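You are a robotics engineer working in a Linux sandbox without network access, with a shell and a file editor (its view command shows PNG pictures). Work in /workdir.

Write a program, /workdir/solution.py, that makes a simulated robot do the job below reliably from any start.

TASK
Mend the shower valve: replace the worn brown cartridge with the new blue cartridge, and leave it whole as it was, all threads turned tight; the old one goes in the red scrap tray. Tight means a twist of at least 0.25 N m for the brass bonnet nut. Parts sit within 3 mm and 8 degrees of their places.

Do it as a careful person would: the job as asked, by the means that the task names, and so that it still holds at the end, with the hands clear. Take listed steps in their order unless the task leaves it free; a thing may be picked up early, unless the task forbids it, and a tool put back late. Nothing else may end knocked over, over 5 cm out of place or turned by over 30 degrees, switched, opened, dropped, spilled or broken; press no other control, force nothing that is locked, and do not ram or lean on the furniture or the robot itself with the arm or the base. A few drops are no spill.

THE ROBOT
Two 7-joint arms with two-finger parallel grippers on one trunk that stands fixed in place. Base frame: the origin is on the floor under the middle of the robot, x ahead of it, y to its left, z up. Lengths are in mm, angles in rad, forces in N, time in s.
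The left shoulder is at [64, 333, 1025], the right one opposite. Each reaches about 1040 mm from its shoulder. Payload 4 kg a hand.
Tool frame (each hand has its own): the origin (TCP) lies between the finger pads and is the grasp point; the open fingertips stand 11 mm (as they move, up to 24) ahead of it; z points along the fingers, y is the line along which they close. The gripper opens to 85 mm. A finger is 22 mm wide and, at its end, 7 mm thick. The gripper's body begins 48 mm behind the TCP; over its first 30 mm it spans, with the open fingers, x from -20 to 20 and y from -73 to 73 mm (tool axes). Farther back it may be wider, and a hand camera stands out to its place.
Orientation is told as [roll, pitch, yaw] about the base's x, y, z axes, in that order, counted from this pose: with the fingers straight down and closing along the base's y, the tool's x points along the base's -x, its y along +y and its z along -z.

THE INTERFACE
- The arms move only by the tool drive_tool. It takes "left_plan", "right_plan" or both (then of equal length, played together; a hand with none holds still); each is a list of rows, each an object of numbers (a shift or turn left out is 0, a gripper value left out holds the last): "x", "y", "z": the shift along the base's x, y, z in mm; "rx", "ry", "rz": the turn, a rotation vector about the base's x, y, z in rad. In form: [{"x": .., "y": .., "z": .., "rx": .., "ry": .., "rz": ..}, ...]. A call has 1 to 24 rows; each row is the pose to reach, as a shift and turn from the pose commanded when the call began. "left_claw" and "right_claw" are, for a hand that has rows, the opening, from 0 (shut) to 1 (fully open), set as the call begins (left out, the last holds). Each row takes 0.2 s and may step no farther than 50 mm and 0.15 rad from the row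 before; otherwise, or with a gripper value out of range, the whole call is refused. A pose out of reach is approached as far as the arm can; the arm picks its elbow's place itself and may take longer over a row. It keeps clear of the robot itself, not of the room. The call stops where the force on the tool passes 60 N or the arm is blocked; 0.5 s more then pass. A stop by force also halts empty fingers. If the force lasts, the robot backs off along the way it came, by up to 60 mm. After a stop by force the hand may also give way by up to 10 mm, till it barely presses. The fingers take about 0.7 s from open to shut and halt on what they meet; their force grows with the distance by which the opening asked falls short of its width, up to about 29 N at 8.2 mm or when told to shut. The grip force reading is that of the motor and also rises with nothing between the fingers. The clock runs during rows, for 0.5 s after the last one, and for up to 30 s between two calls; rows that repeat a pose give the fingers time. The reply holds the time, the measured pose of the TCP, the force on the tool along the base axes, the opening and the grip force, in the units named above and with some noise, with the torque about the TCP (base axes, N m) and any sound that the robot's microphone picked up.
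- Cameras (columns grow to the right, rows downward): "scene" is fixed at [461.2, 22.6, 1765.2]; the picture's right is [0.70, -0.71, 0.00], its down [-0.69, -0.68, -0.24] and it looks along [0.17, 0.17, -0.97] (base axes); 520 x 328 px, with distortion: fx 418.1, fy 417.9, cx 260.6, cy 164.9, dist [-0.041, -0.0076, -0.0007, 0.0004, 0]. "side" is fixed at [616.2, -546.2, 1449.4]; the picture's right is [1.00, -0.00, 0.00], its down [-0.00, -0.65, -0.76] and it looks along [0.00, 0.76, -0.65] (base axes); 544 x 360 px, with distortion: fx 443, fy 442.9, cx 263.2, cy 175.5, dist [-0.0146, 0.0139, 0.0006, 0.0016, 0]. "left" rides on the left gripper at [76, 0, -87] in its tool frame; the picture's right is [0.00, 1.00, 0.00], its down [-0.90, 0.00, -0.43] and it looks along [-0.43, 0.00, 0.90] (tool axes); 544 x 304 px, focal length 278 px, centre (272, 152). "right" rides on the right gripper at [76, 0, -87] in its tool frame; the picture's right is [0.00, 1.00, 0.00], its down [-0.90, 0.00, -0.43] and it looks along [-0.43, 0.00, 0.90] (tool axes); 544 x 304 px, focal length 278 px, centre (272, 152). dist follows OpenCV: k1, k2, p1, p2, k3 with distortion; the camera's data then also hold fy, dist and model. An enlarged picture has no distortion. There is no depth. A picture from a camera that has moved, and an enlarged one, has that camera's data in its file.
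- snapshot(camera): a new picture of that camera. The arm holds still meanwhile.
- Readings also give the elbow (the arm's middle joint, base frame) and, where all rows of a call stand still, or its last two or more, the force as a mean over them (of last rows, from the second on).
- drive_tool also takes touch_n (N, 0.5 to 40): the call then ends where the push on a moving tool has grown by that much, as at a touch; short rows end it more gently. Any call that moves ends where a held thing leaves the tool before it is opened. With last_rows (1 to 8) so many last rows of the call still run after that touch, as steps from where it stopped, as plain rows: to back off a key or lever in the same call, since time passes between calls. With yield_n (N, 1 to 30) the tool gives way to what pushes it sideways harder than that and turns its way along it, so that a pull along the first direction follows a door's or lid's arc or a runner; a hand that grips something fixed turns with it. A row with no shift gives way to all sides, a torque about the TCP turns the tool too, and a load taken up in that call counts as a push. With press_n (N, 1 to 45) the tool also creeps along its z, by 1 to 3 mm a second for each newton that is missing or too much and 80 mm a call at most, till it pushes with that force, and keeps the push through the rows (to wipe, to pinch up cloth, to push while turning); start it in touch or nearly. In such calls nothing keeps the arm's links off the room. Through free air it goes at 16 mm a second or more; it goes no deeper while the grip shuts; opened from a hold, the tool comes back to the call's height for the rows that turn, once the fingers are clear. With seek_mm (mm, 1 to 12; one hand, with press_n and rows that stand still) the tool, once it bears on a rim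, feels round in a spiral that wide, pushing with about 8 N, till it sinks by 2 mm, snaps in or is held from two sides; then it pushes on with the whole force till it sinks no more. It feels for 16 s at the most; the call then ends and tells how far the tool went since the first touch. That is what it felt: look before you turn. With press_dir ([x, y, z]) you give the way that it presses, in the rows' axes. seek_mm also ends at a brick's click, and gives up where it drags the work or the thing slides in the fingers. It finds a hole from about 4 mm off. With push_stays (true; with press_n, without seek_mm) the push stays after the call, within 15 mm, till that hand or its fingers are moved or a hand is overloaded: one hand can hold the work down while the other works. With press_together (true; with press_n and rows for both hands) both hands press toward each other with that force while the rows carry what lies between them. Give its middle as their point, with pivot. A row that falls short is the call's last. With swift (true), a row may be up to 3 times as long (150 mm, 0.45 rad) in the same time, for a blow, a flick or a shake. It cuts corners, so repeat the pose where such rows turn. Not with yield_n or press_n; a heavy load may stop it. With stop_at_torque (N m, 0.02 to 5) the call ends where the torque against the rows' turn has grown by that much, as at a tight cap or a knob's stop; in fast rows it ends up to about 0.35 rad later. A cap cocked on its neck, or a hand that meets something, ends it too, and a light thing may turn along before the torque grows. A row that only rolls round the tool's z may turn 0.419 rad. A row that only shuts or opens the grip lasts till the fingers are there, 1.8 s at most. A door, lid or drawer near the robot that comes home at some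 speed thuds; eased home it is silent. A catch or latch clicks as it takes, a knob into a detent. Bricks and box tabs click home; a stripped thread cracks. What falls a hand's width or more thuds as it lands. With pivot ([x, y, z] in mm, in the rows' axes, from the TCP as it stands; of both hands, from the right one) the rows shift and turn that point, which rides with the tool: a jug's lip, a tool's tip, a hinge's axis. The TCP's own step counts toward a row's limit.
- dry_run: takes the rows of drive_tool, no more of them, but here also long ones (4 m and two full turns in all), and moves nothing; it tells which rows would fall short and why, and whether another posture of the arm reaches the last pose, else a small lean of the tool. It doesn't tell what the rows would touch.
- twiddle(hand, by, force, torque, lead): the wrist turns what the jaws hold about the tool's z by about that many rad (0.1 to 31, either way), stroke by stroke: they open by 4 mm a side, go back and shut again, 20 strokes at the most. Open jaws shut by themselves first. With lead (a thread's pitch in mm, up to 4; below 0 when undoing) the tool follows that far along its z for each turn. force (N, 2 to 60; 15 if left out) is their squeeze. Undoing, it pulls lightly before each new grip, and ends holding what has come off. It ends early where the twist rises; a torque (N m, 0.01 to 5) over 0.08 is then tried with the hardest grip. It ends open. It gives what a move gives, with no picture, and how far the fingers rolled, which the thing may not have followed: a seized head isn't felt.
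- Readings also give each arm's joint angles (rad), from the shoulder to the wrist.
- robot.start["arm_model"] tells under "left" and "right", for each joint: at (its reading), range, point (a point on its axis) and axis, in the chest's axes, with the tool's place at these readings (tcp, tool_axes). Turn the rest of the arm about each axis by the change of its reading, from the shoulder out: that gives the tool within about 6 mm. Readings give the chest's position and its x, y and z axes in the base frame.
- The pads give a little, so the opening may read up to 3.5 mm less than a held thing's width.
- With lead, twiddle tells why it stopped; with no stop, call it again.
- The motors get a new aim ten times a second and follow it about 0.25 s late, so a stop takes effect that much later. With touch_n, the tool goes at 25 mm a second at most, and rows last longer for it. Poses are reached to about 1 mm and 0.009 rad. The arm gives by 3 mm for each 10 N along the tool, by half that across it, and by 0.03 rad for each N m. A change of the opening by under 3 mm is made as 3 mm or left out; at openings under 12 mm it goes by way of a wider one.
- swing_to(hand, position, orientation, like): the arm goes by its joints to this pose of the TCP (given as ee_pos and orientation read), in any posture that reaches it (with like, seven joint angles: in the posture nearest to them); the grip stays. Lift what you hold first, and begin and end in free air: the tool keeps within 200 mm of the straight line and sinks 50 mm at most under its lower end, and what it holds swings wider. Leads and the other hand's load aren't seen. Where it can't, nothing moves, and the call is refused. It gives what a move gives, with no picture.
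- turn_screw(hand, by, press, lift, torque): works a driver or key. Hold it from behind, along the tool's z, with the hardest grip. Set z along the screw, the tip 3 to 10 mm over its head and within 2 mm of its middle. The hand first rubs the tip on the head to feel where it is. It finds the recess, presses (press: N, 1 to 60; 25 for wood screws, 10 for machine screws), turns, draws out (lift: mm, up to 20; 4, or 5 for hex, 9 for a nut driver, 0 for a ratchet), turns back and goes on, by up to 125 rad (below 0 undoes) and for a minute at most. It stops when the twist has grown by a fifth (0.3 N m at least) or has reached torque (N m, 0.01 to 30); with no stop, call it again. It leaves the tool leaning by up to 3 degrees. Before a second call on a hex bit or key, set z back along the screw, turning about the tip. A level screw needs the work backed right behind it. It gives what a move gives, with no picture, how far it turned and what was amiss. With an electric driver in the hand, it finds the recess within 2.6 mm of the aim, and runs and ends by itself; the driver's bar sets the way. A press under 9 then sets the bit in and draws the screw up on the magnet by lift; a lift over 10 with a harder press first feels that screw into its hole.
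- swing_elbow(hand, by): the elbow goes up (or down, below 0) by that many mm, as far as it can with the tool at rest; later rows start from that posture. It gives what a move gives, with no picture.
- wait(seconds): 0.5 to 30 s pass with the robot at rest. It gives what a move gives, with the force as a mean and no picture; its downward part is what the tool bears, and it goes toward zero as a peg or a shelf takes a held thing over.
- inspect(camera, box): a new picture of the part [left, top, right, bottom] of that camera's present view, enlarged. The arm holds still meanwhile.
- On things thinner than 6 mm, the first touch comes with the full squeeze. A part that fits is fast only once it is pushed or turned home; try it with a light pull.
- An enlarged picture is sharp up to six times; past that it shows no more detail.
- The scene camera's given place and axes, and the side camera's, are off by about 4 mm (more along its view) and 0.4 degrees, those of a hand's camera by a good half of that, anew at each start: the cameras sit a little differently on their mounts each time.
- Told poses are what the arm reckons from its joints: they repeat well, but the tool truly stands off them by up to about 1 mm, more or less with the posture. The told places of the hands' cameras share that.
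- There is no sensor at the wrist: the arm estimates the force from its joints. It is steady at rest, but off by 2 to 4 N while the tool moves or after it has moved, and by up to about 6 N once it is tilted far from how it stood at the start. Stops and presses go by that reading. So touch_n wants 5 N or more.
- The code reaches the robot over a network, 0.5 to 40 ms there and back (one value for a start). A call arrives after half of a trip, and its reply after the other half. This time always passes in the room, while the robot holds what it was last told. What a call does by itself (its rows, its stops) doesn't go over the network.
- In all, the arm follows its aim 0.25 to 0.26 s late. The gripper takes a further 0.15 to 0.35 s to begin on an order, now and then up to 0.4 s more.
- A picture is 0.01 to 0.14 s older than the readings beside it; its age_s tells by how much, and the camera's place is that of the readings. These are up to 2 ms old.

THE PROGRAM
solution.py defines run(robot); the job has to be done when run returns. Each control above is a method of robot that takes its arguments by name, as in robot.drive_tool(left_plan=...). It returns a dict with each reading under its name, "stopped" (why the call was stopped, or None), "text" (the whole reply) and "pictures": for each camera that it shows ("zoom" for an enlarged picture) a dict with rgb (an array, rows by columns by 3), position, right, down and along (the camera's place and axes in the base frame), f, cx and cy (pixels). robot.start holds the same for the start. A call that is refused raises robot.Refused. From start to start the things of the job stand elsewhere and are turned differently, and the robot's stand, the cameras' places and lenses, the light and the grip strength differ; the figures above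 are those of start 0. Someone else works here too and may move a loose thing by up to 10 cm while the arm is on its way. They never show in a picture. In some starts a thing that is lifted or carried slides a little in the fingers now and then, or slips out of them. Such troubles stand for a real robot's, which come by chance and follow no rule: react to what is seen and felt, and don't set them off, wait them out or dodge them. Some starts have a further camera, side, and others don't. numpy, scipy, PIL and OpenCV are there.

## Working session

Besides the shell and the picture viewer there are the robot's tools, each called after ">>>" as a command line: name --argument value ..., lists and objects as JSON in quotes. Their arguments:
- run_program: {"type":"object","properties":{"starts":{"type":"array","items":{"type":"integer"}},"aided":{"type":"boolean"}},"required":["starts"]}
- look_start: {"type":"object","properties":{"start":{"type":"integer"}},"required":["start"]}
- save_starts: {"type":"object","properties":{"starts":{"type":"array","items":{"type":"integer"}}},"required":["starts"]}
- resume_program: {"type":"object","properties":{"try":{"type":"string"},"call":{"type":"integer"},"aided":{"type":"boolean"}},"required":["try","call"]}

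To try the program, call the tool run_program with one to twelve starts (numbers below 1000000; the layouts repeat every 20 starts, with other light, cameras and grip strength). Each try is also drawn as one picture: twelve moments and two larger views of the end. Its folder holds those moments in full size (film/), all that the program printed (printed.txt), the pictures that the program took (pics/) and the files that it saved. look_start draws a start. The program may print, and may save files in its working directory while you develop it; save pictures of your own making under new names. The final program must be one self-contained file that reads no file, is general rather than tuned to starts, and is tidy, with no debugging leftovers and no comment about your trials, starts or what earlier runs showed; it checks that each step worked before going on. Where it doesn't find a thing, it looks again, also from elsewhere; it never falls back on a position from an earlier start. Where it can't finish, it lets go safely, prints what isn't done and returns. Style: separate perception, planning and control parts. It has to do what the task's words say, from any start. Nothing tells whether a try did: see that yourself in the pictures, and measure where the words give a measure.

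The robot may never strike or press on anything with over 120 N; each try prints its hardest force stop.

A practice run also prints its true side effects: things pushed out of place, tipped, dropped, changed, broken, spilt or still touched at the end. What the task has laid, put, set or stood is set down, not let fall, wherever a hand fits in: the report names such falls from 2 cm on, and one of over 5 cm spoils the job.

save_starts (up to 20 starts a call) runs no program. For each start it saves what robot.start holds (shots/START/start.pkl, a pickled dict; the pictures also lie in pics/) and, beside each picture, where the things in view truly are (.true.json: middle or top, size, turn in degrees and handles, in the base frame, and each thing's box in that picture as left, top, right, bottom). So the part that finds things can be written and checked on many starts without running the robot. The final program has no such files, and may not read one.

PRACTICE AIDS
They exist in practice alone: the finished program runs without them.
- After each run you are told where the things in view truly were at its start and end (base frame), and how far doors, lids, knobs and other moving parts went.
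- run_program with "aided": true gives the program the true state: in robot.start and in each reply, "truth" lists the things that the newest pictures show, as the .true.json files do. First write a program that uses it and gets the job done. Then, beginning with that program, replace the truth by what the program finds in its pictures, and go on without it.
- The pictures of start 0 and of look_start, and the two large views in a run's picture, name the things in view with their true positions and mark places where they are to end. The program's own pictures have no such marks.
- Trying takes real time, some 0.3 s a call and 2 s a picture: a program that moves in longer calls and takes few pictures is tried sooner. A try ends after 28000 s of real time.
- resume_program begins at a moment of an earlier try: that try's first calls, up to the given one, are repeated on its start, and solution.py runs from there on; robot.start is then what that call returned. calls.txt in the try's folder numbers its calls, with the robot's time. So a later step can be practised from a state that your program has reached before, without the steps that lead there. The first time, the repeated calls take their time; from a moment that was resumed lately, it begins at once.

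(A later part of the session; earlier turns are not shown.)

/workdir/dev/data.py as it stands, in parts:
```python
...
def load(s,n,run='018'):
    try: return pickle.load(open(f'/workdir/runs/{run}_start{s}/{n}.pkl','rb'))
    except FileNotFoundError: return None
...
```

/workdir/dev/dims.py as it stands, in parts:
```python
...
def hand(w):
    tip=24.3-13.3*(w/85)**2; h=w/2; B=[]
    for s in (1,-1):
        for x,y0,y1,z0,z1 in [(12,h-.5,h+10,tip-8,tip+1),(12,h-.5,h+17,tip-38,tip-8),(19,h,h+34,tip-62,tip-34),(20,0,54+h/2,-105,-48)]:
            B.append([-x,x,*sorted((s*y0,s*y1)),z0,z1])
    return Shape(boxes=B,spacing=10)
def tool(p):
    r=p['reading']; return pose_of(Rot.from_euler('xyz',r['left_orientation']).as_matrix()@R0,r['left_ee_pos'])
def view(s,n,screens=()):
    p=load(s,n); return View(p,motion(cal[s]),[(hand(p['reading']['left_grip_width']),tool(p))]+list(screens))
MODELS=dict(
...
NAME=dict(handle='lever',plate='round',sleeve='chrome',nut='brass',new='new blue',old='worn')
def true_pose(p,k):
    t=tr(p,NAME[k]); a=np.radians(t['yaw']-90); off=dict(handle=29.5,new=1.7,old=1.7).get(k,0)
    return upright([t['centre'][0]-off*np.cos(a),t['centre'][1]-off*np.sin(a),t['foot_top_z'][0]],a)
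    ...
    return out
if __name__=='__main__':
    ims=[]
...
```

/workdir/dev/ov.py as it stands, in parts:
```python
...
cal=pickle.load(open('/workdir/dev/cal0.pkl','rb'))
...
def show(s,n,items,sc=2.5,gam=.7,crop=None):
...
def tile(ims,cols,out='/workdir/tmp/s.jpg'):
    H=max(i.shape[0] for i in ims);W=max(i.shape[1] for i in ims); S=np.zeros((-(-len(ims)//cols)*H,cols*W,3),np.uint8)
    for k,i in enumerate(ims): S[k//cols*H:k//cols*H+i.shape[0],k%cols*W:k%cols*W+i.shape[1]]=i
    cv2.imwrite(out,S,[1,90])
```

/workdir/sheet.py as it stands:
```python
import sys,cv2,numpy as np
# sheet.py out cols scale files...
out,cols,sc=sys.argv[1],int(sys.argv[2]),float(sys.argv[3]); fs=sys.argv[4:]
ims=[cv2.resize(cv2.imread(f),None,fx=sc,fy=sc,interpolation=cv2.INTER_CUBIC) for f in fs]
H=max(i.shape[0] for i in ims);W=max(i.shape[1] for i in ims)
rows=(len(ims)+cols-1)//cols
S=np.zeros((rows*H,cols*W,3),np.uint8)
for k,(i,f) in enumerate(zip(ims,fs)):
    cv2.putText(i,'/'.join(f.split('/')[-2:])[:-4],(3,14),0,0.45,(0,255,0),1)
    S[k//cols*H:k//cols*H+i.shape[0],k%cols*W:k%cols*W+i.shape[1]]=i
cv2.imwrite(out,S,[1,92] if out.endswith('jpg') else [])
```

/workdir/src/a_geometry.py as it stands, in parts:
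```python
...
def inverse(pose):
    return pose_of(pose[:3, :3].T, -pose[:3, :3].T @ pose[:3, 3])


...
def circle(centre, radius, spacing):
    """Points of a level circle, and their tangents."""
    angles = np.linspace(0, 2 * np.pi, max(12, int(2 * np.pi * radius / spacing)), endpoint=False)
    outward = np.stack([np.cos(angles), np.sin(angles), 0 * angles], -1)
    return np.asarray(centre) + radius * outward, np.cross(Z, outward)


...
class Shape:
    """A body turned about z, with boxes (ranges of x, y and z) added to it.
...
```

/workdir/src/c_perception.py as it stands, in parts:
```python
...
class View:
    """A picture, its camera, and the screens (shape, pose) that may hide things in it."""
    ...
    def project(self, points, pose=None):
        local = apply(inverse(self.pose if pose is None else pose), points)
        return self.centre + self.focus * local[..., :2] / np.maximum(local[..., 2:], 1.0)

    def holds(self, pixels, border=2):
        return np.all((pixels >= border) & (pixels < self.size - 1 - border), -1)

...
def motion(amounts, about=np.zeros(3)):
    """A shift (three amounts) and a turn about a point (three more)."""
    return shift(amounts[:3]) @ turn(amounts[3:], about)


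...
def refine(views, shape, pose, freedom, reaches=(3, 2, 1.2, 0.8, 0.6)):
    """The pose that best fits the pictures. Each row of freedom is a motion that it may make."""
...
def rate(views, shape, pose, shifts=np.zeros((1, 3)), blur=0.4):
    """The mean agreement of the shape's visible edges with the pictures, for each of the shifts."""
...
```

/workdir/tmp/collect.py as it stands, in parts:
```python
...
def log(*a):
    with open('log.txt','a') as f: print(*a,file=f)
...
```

```bash
cd /workdir && cat > src/b_parts.py <<'E'
from a_geometry import *  # dev
# ======================================================================================
# The parts and the hand. A part's frame lies in the middle of its foot, x towards lever or key.
# ======================================================================================

HANDLE_SHAPE = Shape(
    [(0, 0, 0), (16, 0, 1), (15.6, 27.9, 1), (13.9, 30, 1), (0, 30, 0)],
    boxes=[(15, 74, -6.3, 6.3, 18.5, 25.8)],
    marks=[((0, 5.2, 30.1), 3.1), ((0, -5.2, 30.1), 3.1)])
PLATE_SHAPE = Shape([(25.3, 0, 1), (65, 0, 1), (65, 2.5, 1), (28, 7, 0), (28, 19.7, 1), (25.3, 19.7, 1)],
                    spacing=3)
SLEEVE_SHAPE = Shape([(22, 0, 1), (28.9, 0, 1), (28.9, 4.2, 1), (24.7, 4.2, 0), (24.7, 41, 1), (23.4, 44.7, 1),
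                      (20, 46, 0), (9.3, 46, 1), (9.3, 41.3, 1), (22, 41.3, 0)])
NUT_SHAPE = Shape([(17, 0, 1), (20.8, 0, 1), (20.8, 27, 1), (19.8, 28, 1), (9.3, 28, 1), (9.3, 24.3, 1),
                   (17, 24.3, 0)])
CARTRIDGE_OUTLINE = [(0, 0, 0), (12.1, 0, 1), (12.1, 48, 1), (8.5, 48, 0), (8.5, 57.7, 1), (0, 57.7, 0)]
CARTRIDGE_BOXES = [(-4.3, 4.3, -4.3, 4.3, 57.7, 86), (11.5, 15.6, -3, 3, 26, 46)]
OLD_SHAPE = Shape(CARTRIDGE_OUTLINE, CARTRIDGE_BOXES, spacing=1.5)
NEW_SHAPE = Shape(CARTRIDGE_OUTLINE, CARTRIDGE_BOXES, spacing=1.5,
                  marks=[((0, 0, height), 12.3) for height in (6.7, 8.5, 17.7, 19.5)])
BODY_SHAPE = Shape([(0, -20, 0), (29, -20, 0), (29, 0.2, 1), (16.4, 0.2, 0), (16.4, 16.8, 1), (15, 17.3, 1),
                    (12.6, 17.3, 1), (12.6, -16, 0), (0, -16, 0)])


def fingertips_ahead(opening):
    return 24.3 - 13.3 * (opening / 85) ** 2


def hand_shape(opening):
    """The gripper with its cameras and the wrist, in the tool frame."""
    tip, half = fingertips_ahead(opening), opening / 2
    finger = [(11.5, half, half + 9, tip - 8, tip), (11.5, half, half + 16, tip - 38, tip - 8),
              (18, half, half + 33, tip - 62, tip - 35), (20, 0, 53 + half / 2, -105, -48)]
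    boxes = [(-x, x, *sorted((side * y0, side * y1)), z0, z1) for x, y0, y1, z0, z1 in finger for side in (1, -1)]
    return Shape(boxes=boxes, spacing=8)
E
cat > dev/inhand.py <<'E'
from dims import *
from b_parts import *
SH=dict(handle=HANDLE_SHAPE,plate=PLATE_SHAPE,sleeve=SLEEVE_SHAPE,nut=NUT_SHAPE,new=NEW_SHAPE,old=OLD_SHAPE)
def free(Tt,sig):
    F=np.zeros((6,6)); F[:3,:3]=Tt[:3,:3].T; F[3:,3:]=Tt[:3,:3].T; return F*np.array(sig)[:,None]
if __name__=='__main__':
  ims=[]
  for k in sys.argv[1:]:
    for s in (0,4,7,15,17,18):
        if k in('nut','old') and s not in(7,17): continue
        if k in('sleeve',) and s==0: continue
        if k=='new' and s in(0,15,18): continue
        row=f'{k} {s:2d}'
        for n in ('grip','held','low'):
            p=load(s,f'{k}_{n}')
            if p is None: continue
            Tt=tool(p); T=true_pose(p,k); v=View(p,motion(cal[s]),[(hand_shape(p['reading']['left_grip_width']+1),Tt)])
            T2=refine([v],SH[k],T,free(Tt,[3,1,4,.03,.1,.05]))
            G=inverse(Tt)@T2; row+=f' | {np.round(G[:3,3],1)} t{np.round(np.degrees(G[:2,2]),1)} ({tr(p,NAME[k])["tilt"]}) {rate([v],SH[k],T2)[0]:.2f}'
            if s==17 and n!='low': ims.append(show(s,f'{k}_{n}',[(SH[k],T2)],sc=1.3,crop=.63))
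        print(row.replace('  ',' '))
  tile(ims,4)
E
cd dev && python3 inhand.py handle plate sleeve nut new old
```

```text
handle 0 | [ 0.3 -1.1 21.3] t[-1.2 0.5] (2) 0.81 | [-1.7 -0.9 23.9] t[ 4.4 -0. ] (2) 0.48 | [-0.2 -1.2 29.3] t[1.4 0. ] (4) 0.33
handle 4 | [ 0.4 -1.1 20.9] t[-0.6 0.3] (2) 0.77 | [-1.3 -0.9 23.2] t[4.3 0.7] (2) 0.40 | [ 0.6 -0.9 23.5] t[0.3 0.2] (2) 0.36
handle 7 | [ 1.7 -0.9 22.1] t[-1.2 0.2] (2) 0.79 | [ 1.6 -1. 21.9] t[-0.6 0.3] (2) 0.82 | [-0.4 -0.1 28.4] t[ 1.4 -0.4] (4) 0.32
handle 15 | [ 2.1 -1. 22.7] t[-0.5 0.7] (2) 0.76 | [ 1.7 -0.9 22.8] t[-0.4 0.6] (2) 0.77 | [ 2.6 0.3 30.9] t[-1.1 0.2] (6) 0.27
handle 17 | [-0.1 -0.7 22. ] t[0.8 0.3] (2) 0.71 | [-0. -0.6 22.5] t[-0.7 0.4] (2) 0.78 | [-1.1 -0.6 23.7] t[3.6 0.2] (2) 0.44
handle 18 | [ 2.3 0.1 20.6] t[-0.7 -0.2] (2) 0.85 | [ 2.3 -0.2 20.7] t[-0.8 -0.1] (2) 0.81 | [ 1.3 -0.3 21.1] t[-0.6 0.4] (2) 0.83
plate 0 | [ 0.1 -0.7 26.7] t[-0.2 -0.1] (0) 0.50 | [ 0.2 -0.5 26.6] t[-0.1 0. ] (0) 0.79 | [ 0.4 -0.4 27.6] t[0. 0.1] (0) 0.89
plate 4 | [-0.4 -0.6 26.2] t[-0.1 0.1] (0) 0.48 | [-0.8 -0.8 26.8] t[-0.  0.3] (0) 0.66 | [-1. -0.9 26.5] t[0.2 0.3] (0) 0.74
plate 7 | [-0.5 -0.9 27.7] t[-0.1 0. ] (0) 0.53 | [-0.5 -0.7 28.2] t[-0. -0.1] (0) 0.78 | [-0.8 -1.1 30.3] t[0. 0.] (0) 0.89
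plate 15 | [-0.7 -1.1 27.5] t[-0.  0.1] (0) 0.51 | [-0.7 -0.9 27.8] t[ 0.1 -0. ] (0) 0.74 | [-1.1 -0.9 28.9] t[0.2 0.2] (0) 0.87
plate 17 | [-2.2 0.1 28.2] t[ 0. -0.1] (0) 0.48 | [-2.1 0.3 28.1] t[ 0. -0.1] (0) 0.76 | [-2.2 0.5 28.1] t[-0. 0.] (0) 0.82
plate 18 | [ 2.1 -0.7 25.9] t[0. 0.3] (0) 0.49 | [ 2.1 -0.5 26. ] t[0.1 0.2] (0) 0.78 | [ 1.9 -0.6 26.2] t[0.2 0.2] (0) 0.84
sleeve 4 | [-0.4 -0.5 43.6] t[-0.1 0.2] (0) 0.63 | [-0.3 -0.5 44. ] t[-0.1 0.3] (0) 0.69 | [-0.8 -0.3 43.8] t[0. 0.2] (0) 0.66
sleeve 7 | [-0.6 -0.8 43.8] t[-0.1 0.2] (0) 0.72 | [-0.8 -0.7 44. ] t[-0.  0.3] (0) 0.74 | [-0.8 -0.4 44.3] t[0. 0.2] (0) 0.68
sleeve 15 | [-0.3 -1. 44.5] t[0.1 0.3] (0) 0.64 | [ 0. -0.9 44.7] t[0.1 0.3] (0) 0.67 | [-0.1 -0.7 44.4] t[0.1 0.3] (0) 0.60
sleeve 17 | [-1.5 0.3 45. ] t[-0.2 -0. ] (0) 0.67 | [-1.8 0.4 45.1] t[-0.1 -0.2] (0) 0.73 | [-1.8 0.2 44.7] t[-0.1 -0.1] (0) 0.65
sleeve 18 | [ 1.8 -0.7 42.2] t[-0.2 0. ] (0) 0.74 | [ 1.9 -0.7 42.5] t[-0.2 -0. ] (0) 0.81 | [ 1.8 -0.6 42.3] t[-0.1 0.1] (0) 0.80
nut 7 | [ 1.1 0.9 28.8] t[-0.3 0.1] (0) 0.63 | [ 0.5 0.9 29.1] t[-0. -0.] (0) 0.80 | [ 0.9 1.1 28.9] t[ 0.2 -0.1] (0) 0.81
nut 17 | [ 1.8 0.7 31.5] t[-0.4 -0.4] (0) 0.63 | [ 1.3 0.5 31.3] t[-0.1 -0.4] (0) 0.76 | [ 1.8 0.4 31. ] t[ 0. -0.5] (0) 0.73
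new 4 | [-0.2 -1. 81. ] t[ 0.6 -0. ] (0) 0.74 | [ 0.4 -1.1 80.8] t[ 0.2 -0. ] (0) 0.76 | [ 0. -1.1 81.9] t[0.4 0.2] (0) 0.75
new 7 | [ 0.4 0. 83. ] t[ 0.3 -0.2] (0) 0.81 | [ 0.6 -0.3 83.9] t[-0.3 -0.2] (0) 0.83 | [-0.3 -0.4 88.1] t[ 0.2 -0.2] (0) 0.82
new 17 | [-1.  0.6 83.9] t[ 0.2 -0.1] (0) 0.76 | [-0.9 0. 83. ] t[ 0.1 -0.1] (0) 0.80 | [-1.  0.7 83.8] t[ 0.3 -0.1] (0) 0.76
old 7 | [-0.1 -0.1 84.2] t[-0.8 -0.5] (0) 0.50 | [ -0.5 -1. 106.1] t[-0. -0.] (0) 0.59
old 17 | [ 0.2 -0.6 83.9] t[-1.5 0.3] (0) 0.46 | [-1.5 -0.5 82.8] t[0.5 0.1] (0) 0.65
```

View /workdir/tmp/s.jpg

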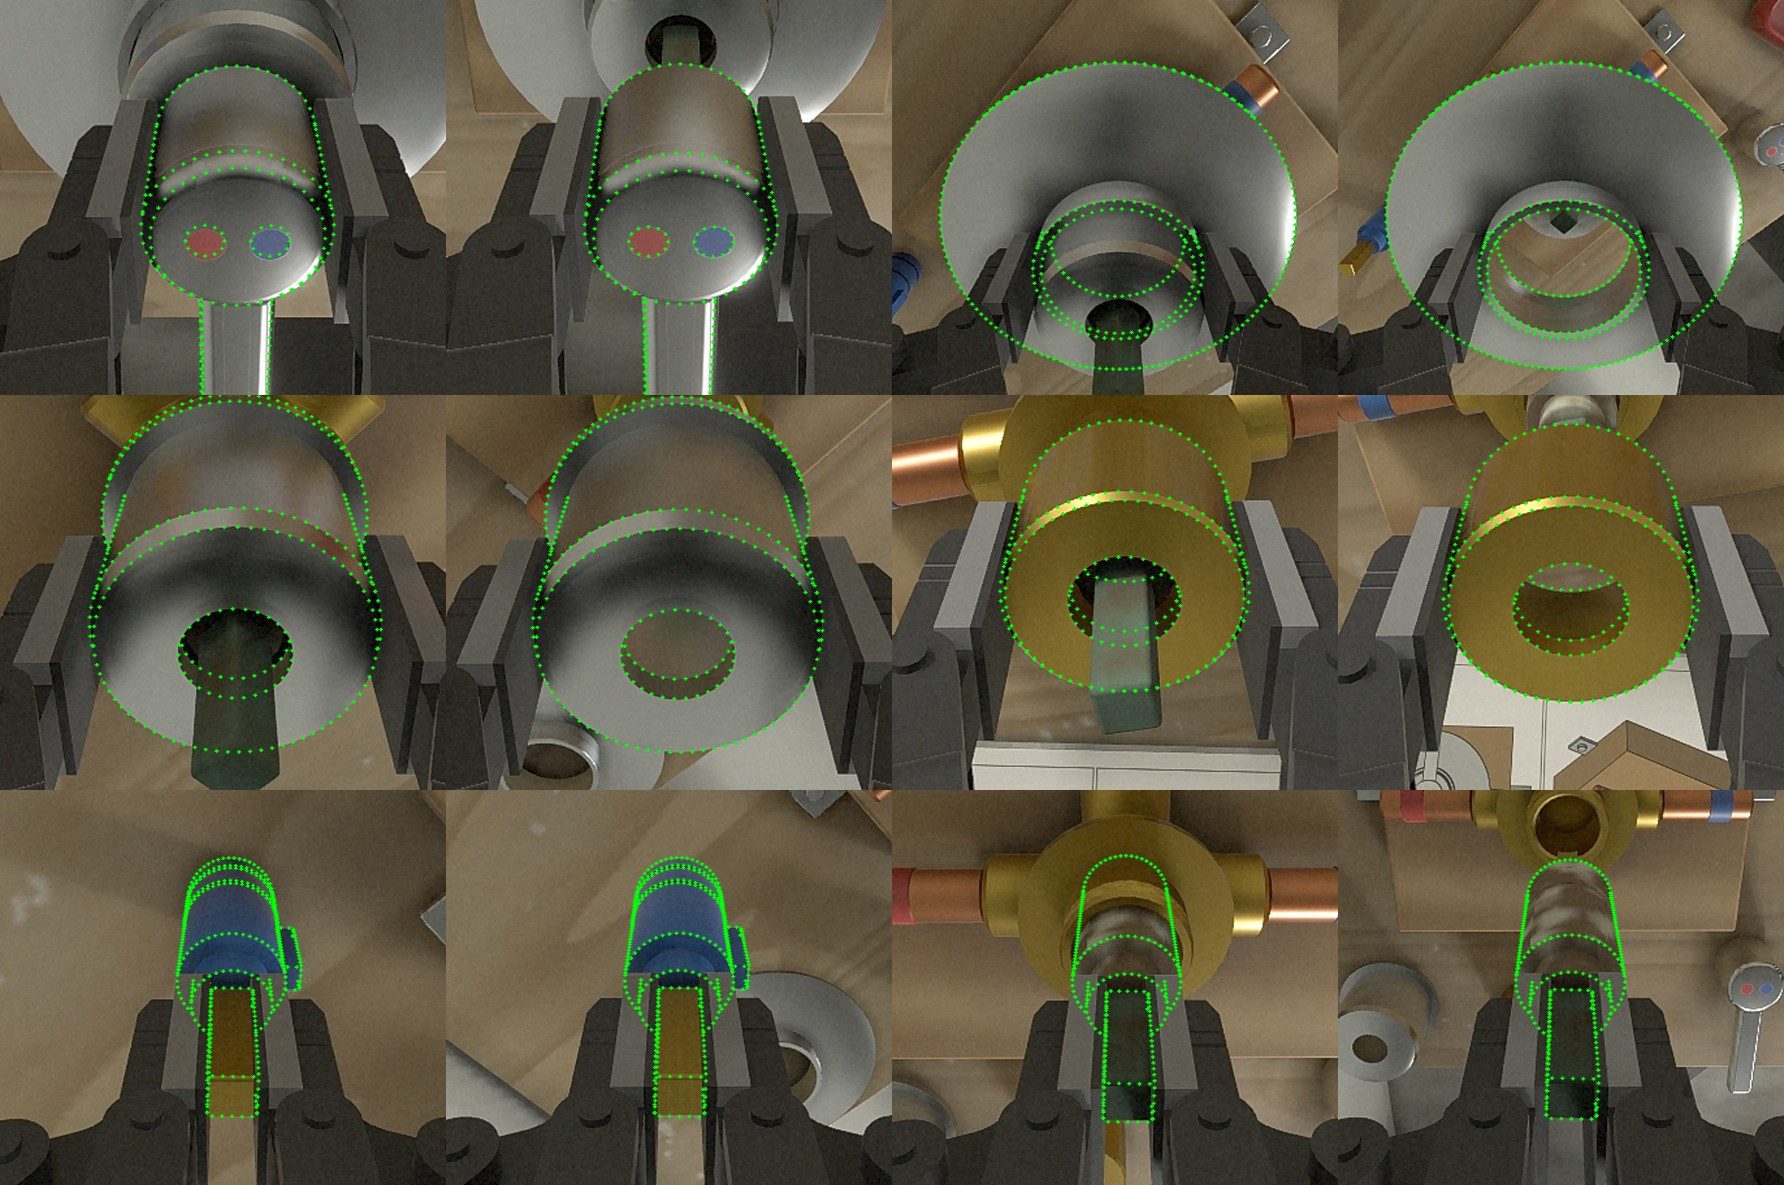

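```bash
cd /workdir && python3 sheet.py tmp/s.jpg 3 1.05 runs/018_start{0,4,7,15,17,18}/survey0.png runs/018_start{4,7,17}/survey2.png runs/018_start{4,7,17}/survey1.png runs/018_start17/tray{w,l,e}.png
```

```text
(no output)
```

View /workdir/tmp/s.jpg

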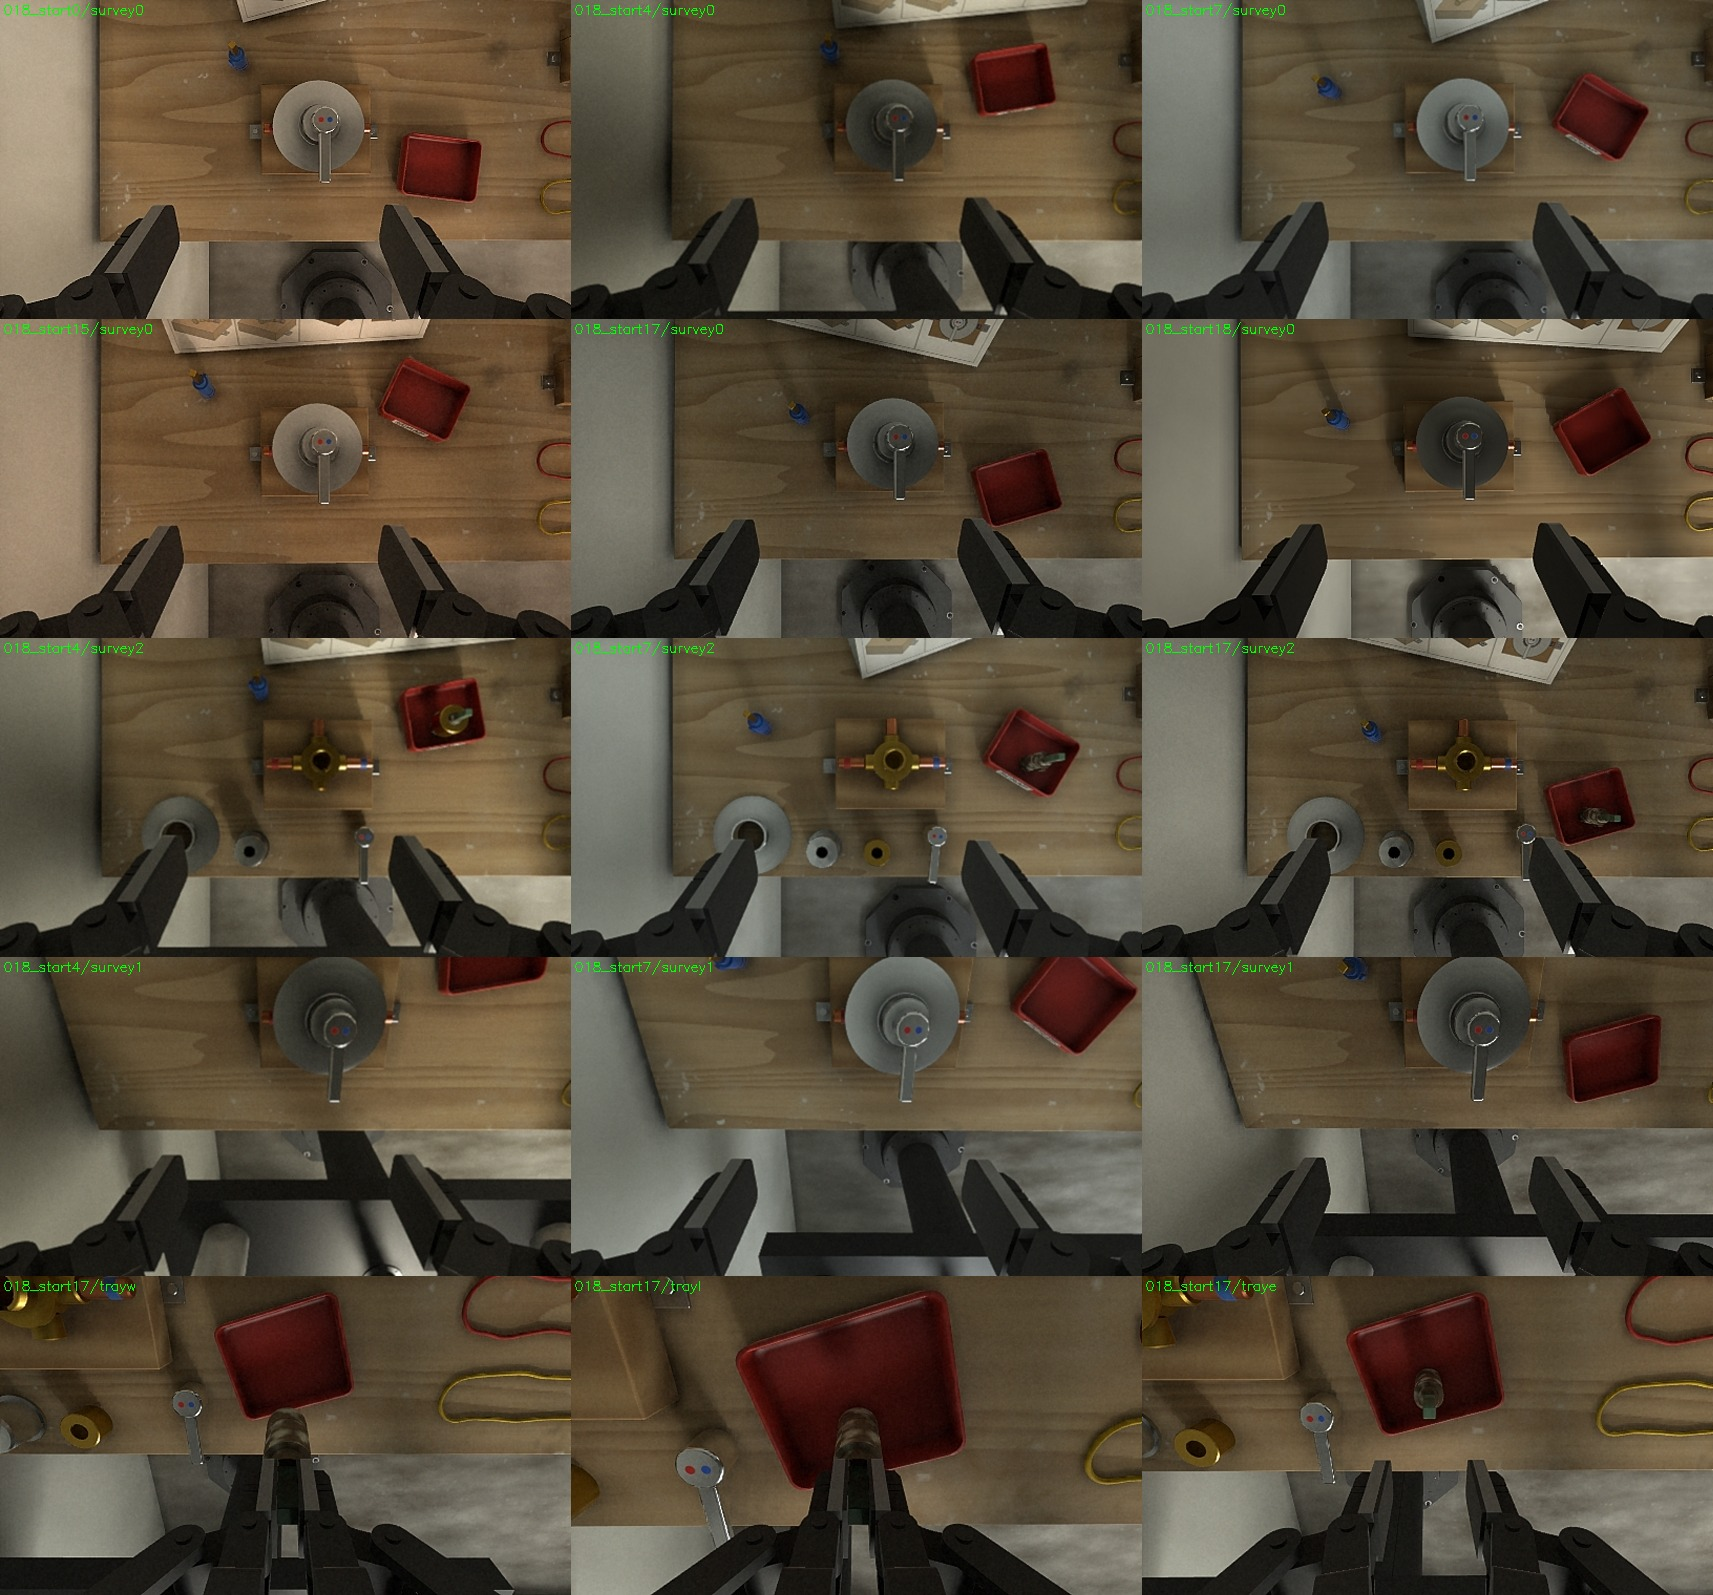

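```bash
cd /workdir/dev && cat > wood.py <<'E'
from dims import *
ims=[]
for s,n in [(0,'survey0'),(4,'survey0'),(15,'survey0'),(18,'survey0'),(4,'survey2'),(7,'survey2'),(17,'survey2'),(18,'survey2')]:
    p=load(s,n); v=View(p,motion(cal[s])); V=np.r_[tr(load(s,'whole0'),'chrome')['centre'][:2],740]
    L=np.log(cv2.GaussianBlur(p['rgb'].astype(np.float32),(0,0),1.0)+2); c=np.dstack([L[...,0]-L[...,1],L[...,1]-L[...,2]])
    uv=v.project(circle(V,140,5)[0]).astype(int); ok=v.holds(uv); ref=np.median(c[uv[ok,1],uv[ok,0]],0); d=c-ref
    print(s,ref.round(2),np.median(abs(d[uv[ok,1],uv[ok,0]]),0).round(3))
    a=np.clip(128+d[...,0]*400,0,255); b=np.clip(128+d[...,1]*400,0,255)
    m=np.linalg.norm(d,axis=2)
    ims+= [np.dstack([b,b*0+128,a]).astype(np.uint8), cv2.applyColorMap(np.clip(m*640,0,255).astype(np.uint8),cv2.COLORMAP_JET)]
tile([cv2.resize(i,None,fx=.85,fy=.85) for i in ims],4)
E
python3 wood.py
```

```text
0 [0.29 0.45] [0.015 0.028]
4 [0.21 0.43] [0.013 0.029]
15 [0.32 0.47] [0.014 0.026]
18 [0.2  0.38] [0.014 0.024]
4 [0.2  0.42] [0.013 0.032]
7 [0.15 0.33] [0.014 0.028]
17 [0.19 0.4 ] [0.015 0.041]
18 [0.21 0.42] [0.016 0.056]
```

View /workdir/tmp/s.jpg

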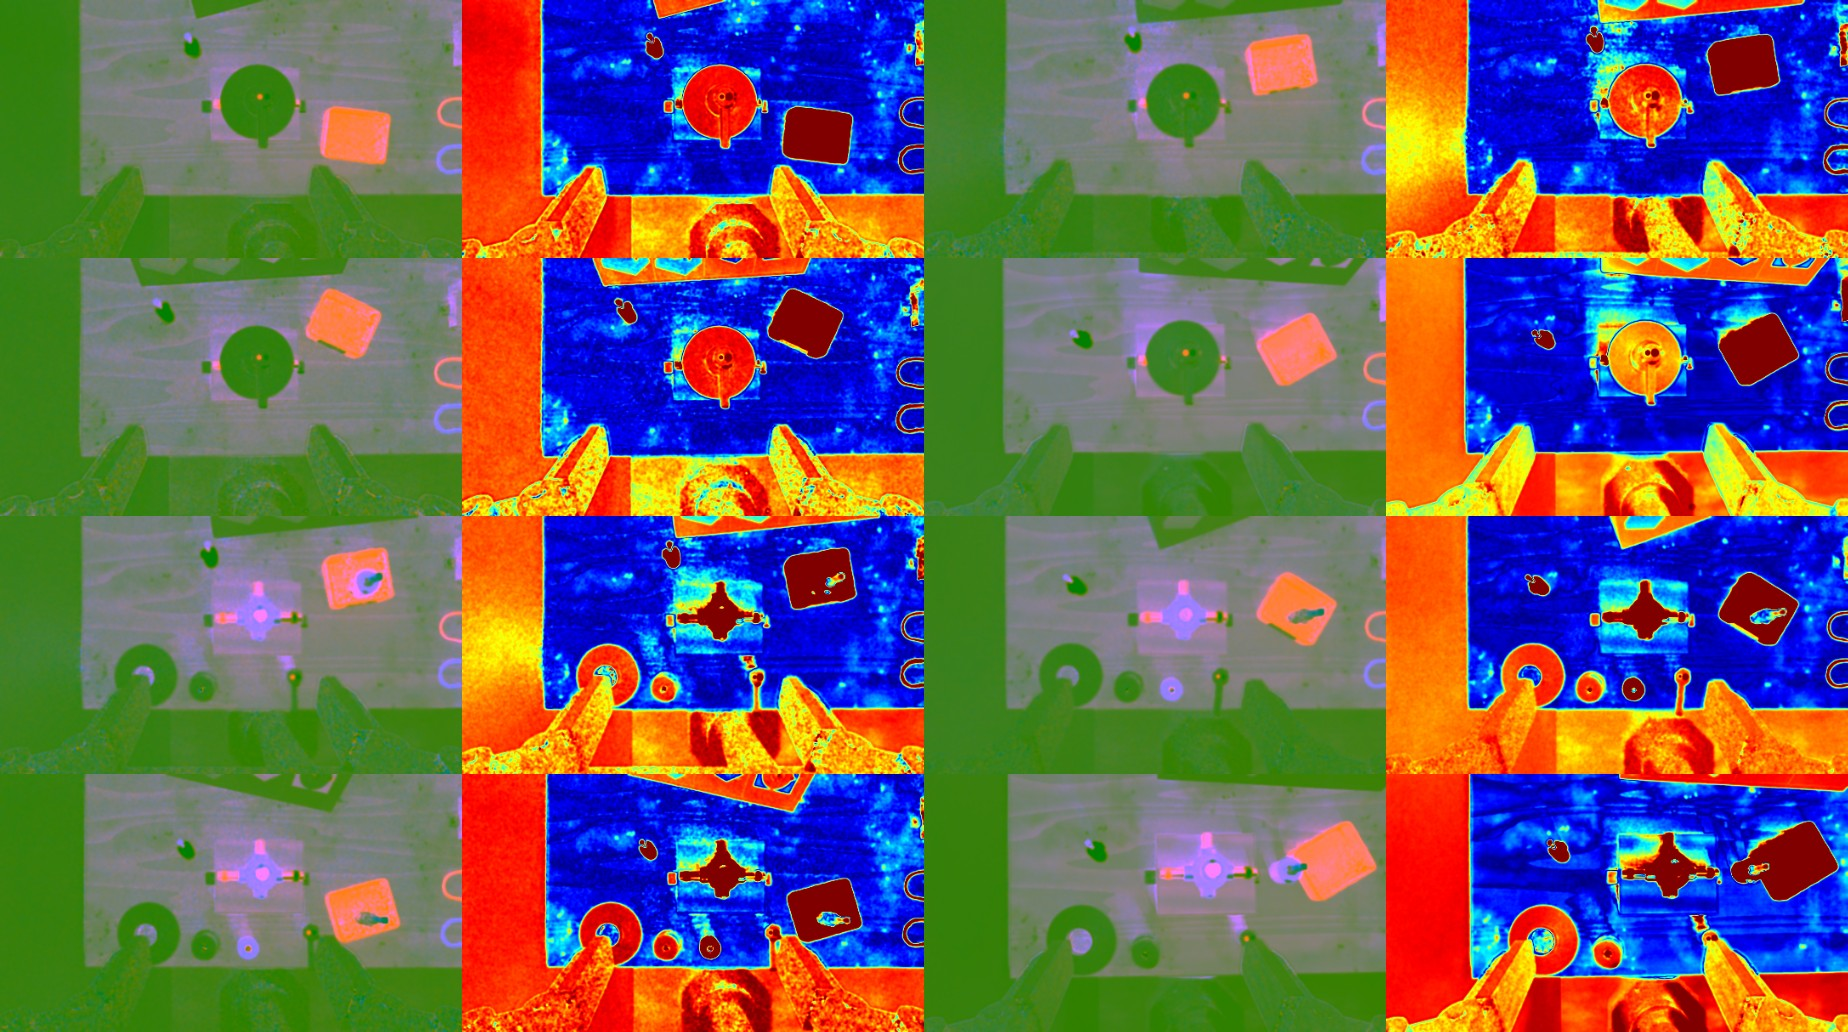

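```bash
cd /workdir && ls && ls src dev tmp | head -100 && cat src/a_geometry.py
```

```text
dev
kin_test.py
lib0.py
pics
runs
sheet.py
shots
solution.py
src
start0
tmp
trouble.py
util.py
dev:
cal0.pkl
cal0.py
data.py
dims.py
hough.py
inhand.py
o1.txt
o2.txt
opt.py
ov.py
wood.py

src:
a_geometry.py
b_parts.py
c_perception.py

tmp:
body.py
carry_test.py
collect.py
handov.py
s.jpg
s2.jpg
sheet_left.jpg
sheet_right.jpg
sheet_scene.jpg
sheet_side.jpg
"""Replaces the cartridge of a shower valve with the robot's left arm.

The file runs from the general to the particular: geometry, the parts, perception, planning,
control and the job. Lengths are in mm, angles in rad, and a pose is a 4 x 4 matrix.
"""
import itertools

import cv2
import numpy as np
from scipy.spatial.transform import Rotation

# ======================================================================================
# Geometry
# ======================================================================================

X, Y, Z = np.eye(3)


def unit(vectors):
    return vectors / (np.linalg.norm(vectors, axis=-1, keepdims=True) + 1e-12)


def wrap(angle, period=2 * np.pi):
    return (angle + period / 2) % period - period / 2


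def pose_of(axes=np.eye(3), place=(0, 0, 0)):
    pose = np.eye(4)
    pose[:3, :3], pose[:3, 3] = axes, place
    return pose


def shift(vector):
    return pose_of(place=vector)


def turn(vector, about=np.zeros(3)):
    """The turn by a rotation vector about a point."""
    axes = Rotation.from_rotvec(vector).as_matrix()
    return pose_of(axes, about - axes @ about)


def upright(place, yaw=0.0):
    return shift(place) @ turn(Z * yaw)


def inverse(pose):
    return pose_of(pose[:3, :3].T, -pose[:3, :3].T @ pose[:3, 3])


def apply(pose, points):
    return np.asarray(points, float) @ pose[:3, :3].T + pose[:3, 3]


def turn_between(first, second):
    """The rotation vector that takes the axes of the first pose to those of the second."""
    return Rotation.from_matrix(second[:3, :3] @ first[:3, :3].T).as_rotvec()


def angle_between(first, second):
    return np.arccos(np.clip(unit(first) @ unit(second), -1, 1))


def yaw_of(pose):
    return np.arctan2(pose[1, 0], pose[0, 0])


def tilt_of(pose):
    return angle_between(pose[:3, 2], Z)


def grid(*ranges):
    return np.stack(np.meshgrid(*ranges, indexing="ij"), -1).reshape(-1, len(ranges))


def circle(centre, radius, spacing):
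    """Points of a level circle, and their tangents."""
    angles = np.linspace(0, 2 * np.pi, max(12, int(2 * np.pi * radius / spacing)), endpoint=False)
    outward = np.stack([np.cos(angles), np.sin(angles), 0 * angles], -1)
    return np.asarray(centre) + radius * outward, np.cross(Z, outward)


def segment(start, end, spacing):
    """Points of a straight line, and their tangents."""
    start, end = np.asarray(start, float), np.asarray(end, float)
    count = max(2, int(np.linalg.norm(end - start) / spacing))
    shares = (np.arange(count)[:, None] + 0.5) / count
    return start + shares * (end - start), np.tile(unit(end - start), (count, 1))


class Shape:
    """A body turned about z, with boxes (ranges of x, y and z) added to it.

    Each corner of the outline is a radius, a height, and whether it shows as an edge. Marks are
    level circles (centre, radius) that can be seen on the body.
    """

    CELL = 0.25

    def __init__(self, outline=(), boxes=(), marks=(), spacing=2.0):
        self.outline = np.array(outline, float).reshape(-1, 3)[:, :2]
        self.boxes = np.array(boxes, float).reshape(-1, 3, 2)
        self.spacing = spacing
        lines = [circle(Z * height, radius, spacing) for radius, height, sharp in outline if sharp]
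        lines += [circle(centre, radius, spacing) for centre, radius in marks]
        for box in self.boxes:
            pairs = itertools.combinations(itertools.product(*box), 2)
            lines += [segment(a, b, spacing) for a, b in pairs if np.count_nonzero(np.subtract(a, b)) == 1]
        self.points, self.tangents = (np.concatenate(part) for part in zip(*lines))
        low, high = self.points.min(0), self.points.max(0)
        self.middle, self.radius = (low + high) / 2, np.linalg.norm(high - low) / 2
        self.height = high[2]
        if len(self.outline):
            self._section = self._draw_section()

    def _draw_section(self):
        """Signed distances to the outline, on a raster that begins 40 mm below the foot."""
        cells = (self.outline + [0, 40]) / self.CELL
        inside = np.zeros((cells.max(0) + 160).astype(int)[::-1], np.uint8)
        cv2.fillPoly(inside, [np.round(cells * 8).astype(np.int32)], 1, shift=3)
        outer, inner = (cv2.distanceTransform(side, cv2.DIST_L2, 5) for side in (1 - inside, inside))
        return (outer - inner) * self.CELL

    def distance(self, points):
        """Signed distance from the surface: below 0 inside."""
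        nearest = np.full(points.shape[:-1], 40.0)
        if len(self.outline):
            rows = np.round((points[..., 2] + 40) / self.CELL).astype(int)
            columns = np.round(np.hypot(points[..., 0], points[..., 1]) / self.CELL).astype(int)
            last_row, last_column = np.array(self._section.shape) - 1
            nearest = self._section[np.clip(rows, 0, last_row), np.minimum(columns, last_column)]
        for box in self.boxes:
            nearest = np.minimum(nearest, np.maximum(box[:, 0] - points, points - box[:, 1]).max(-1))
        return nearest

    def edges(self, eye):
        """Points and tangents of the rims, corners and contours, hidden or not, seen from a point."""
        lines = [(self.points, self.tangents)]
        bearing, reach = np.arctan2(eye[1], eye[0]), np.hypot(eye[0], eye[1])
        for (r0, z0), (r1, z1) in zip(self.outline, self.outline[1:]):
            if z1 - z0 > 4 and abs(r1 - r0) < 1 and reach > r0:
                for angle in bearing + np.arccos(r0 / reach) * np.array([1, -1]):
                    outward = np.array([np.cos(angle), np.sin(angle), 0])
                    lines.append(segment(r0 * outward + z0 * Z, r1 * outward + z1 * Z, self.spacing))
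        return (np.concatenate(part) for part in zip(*lines))
```

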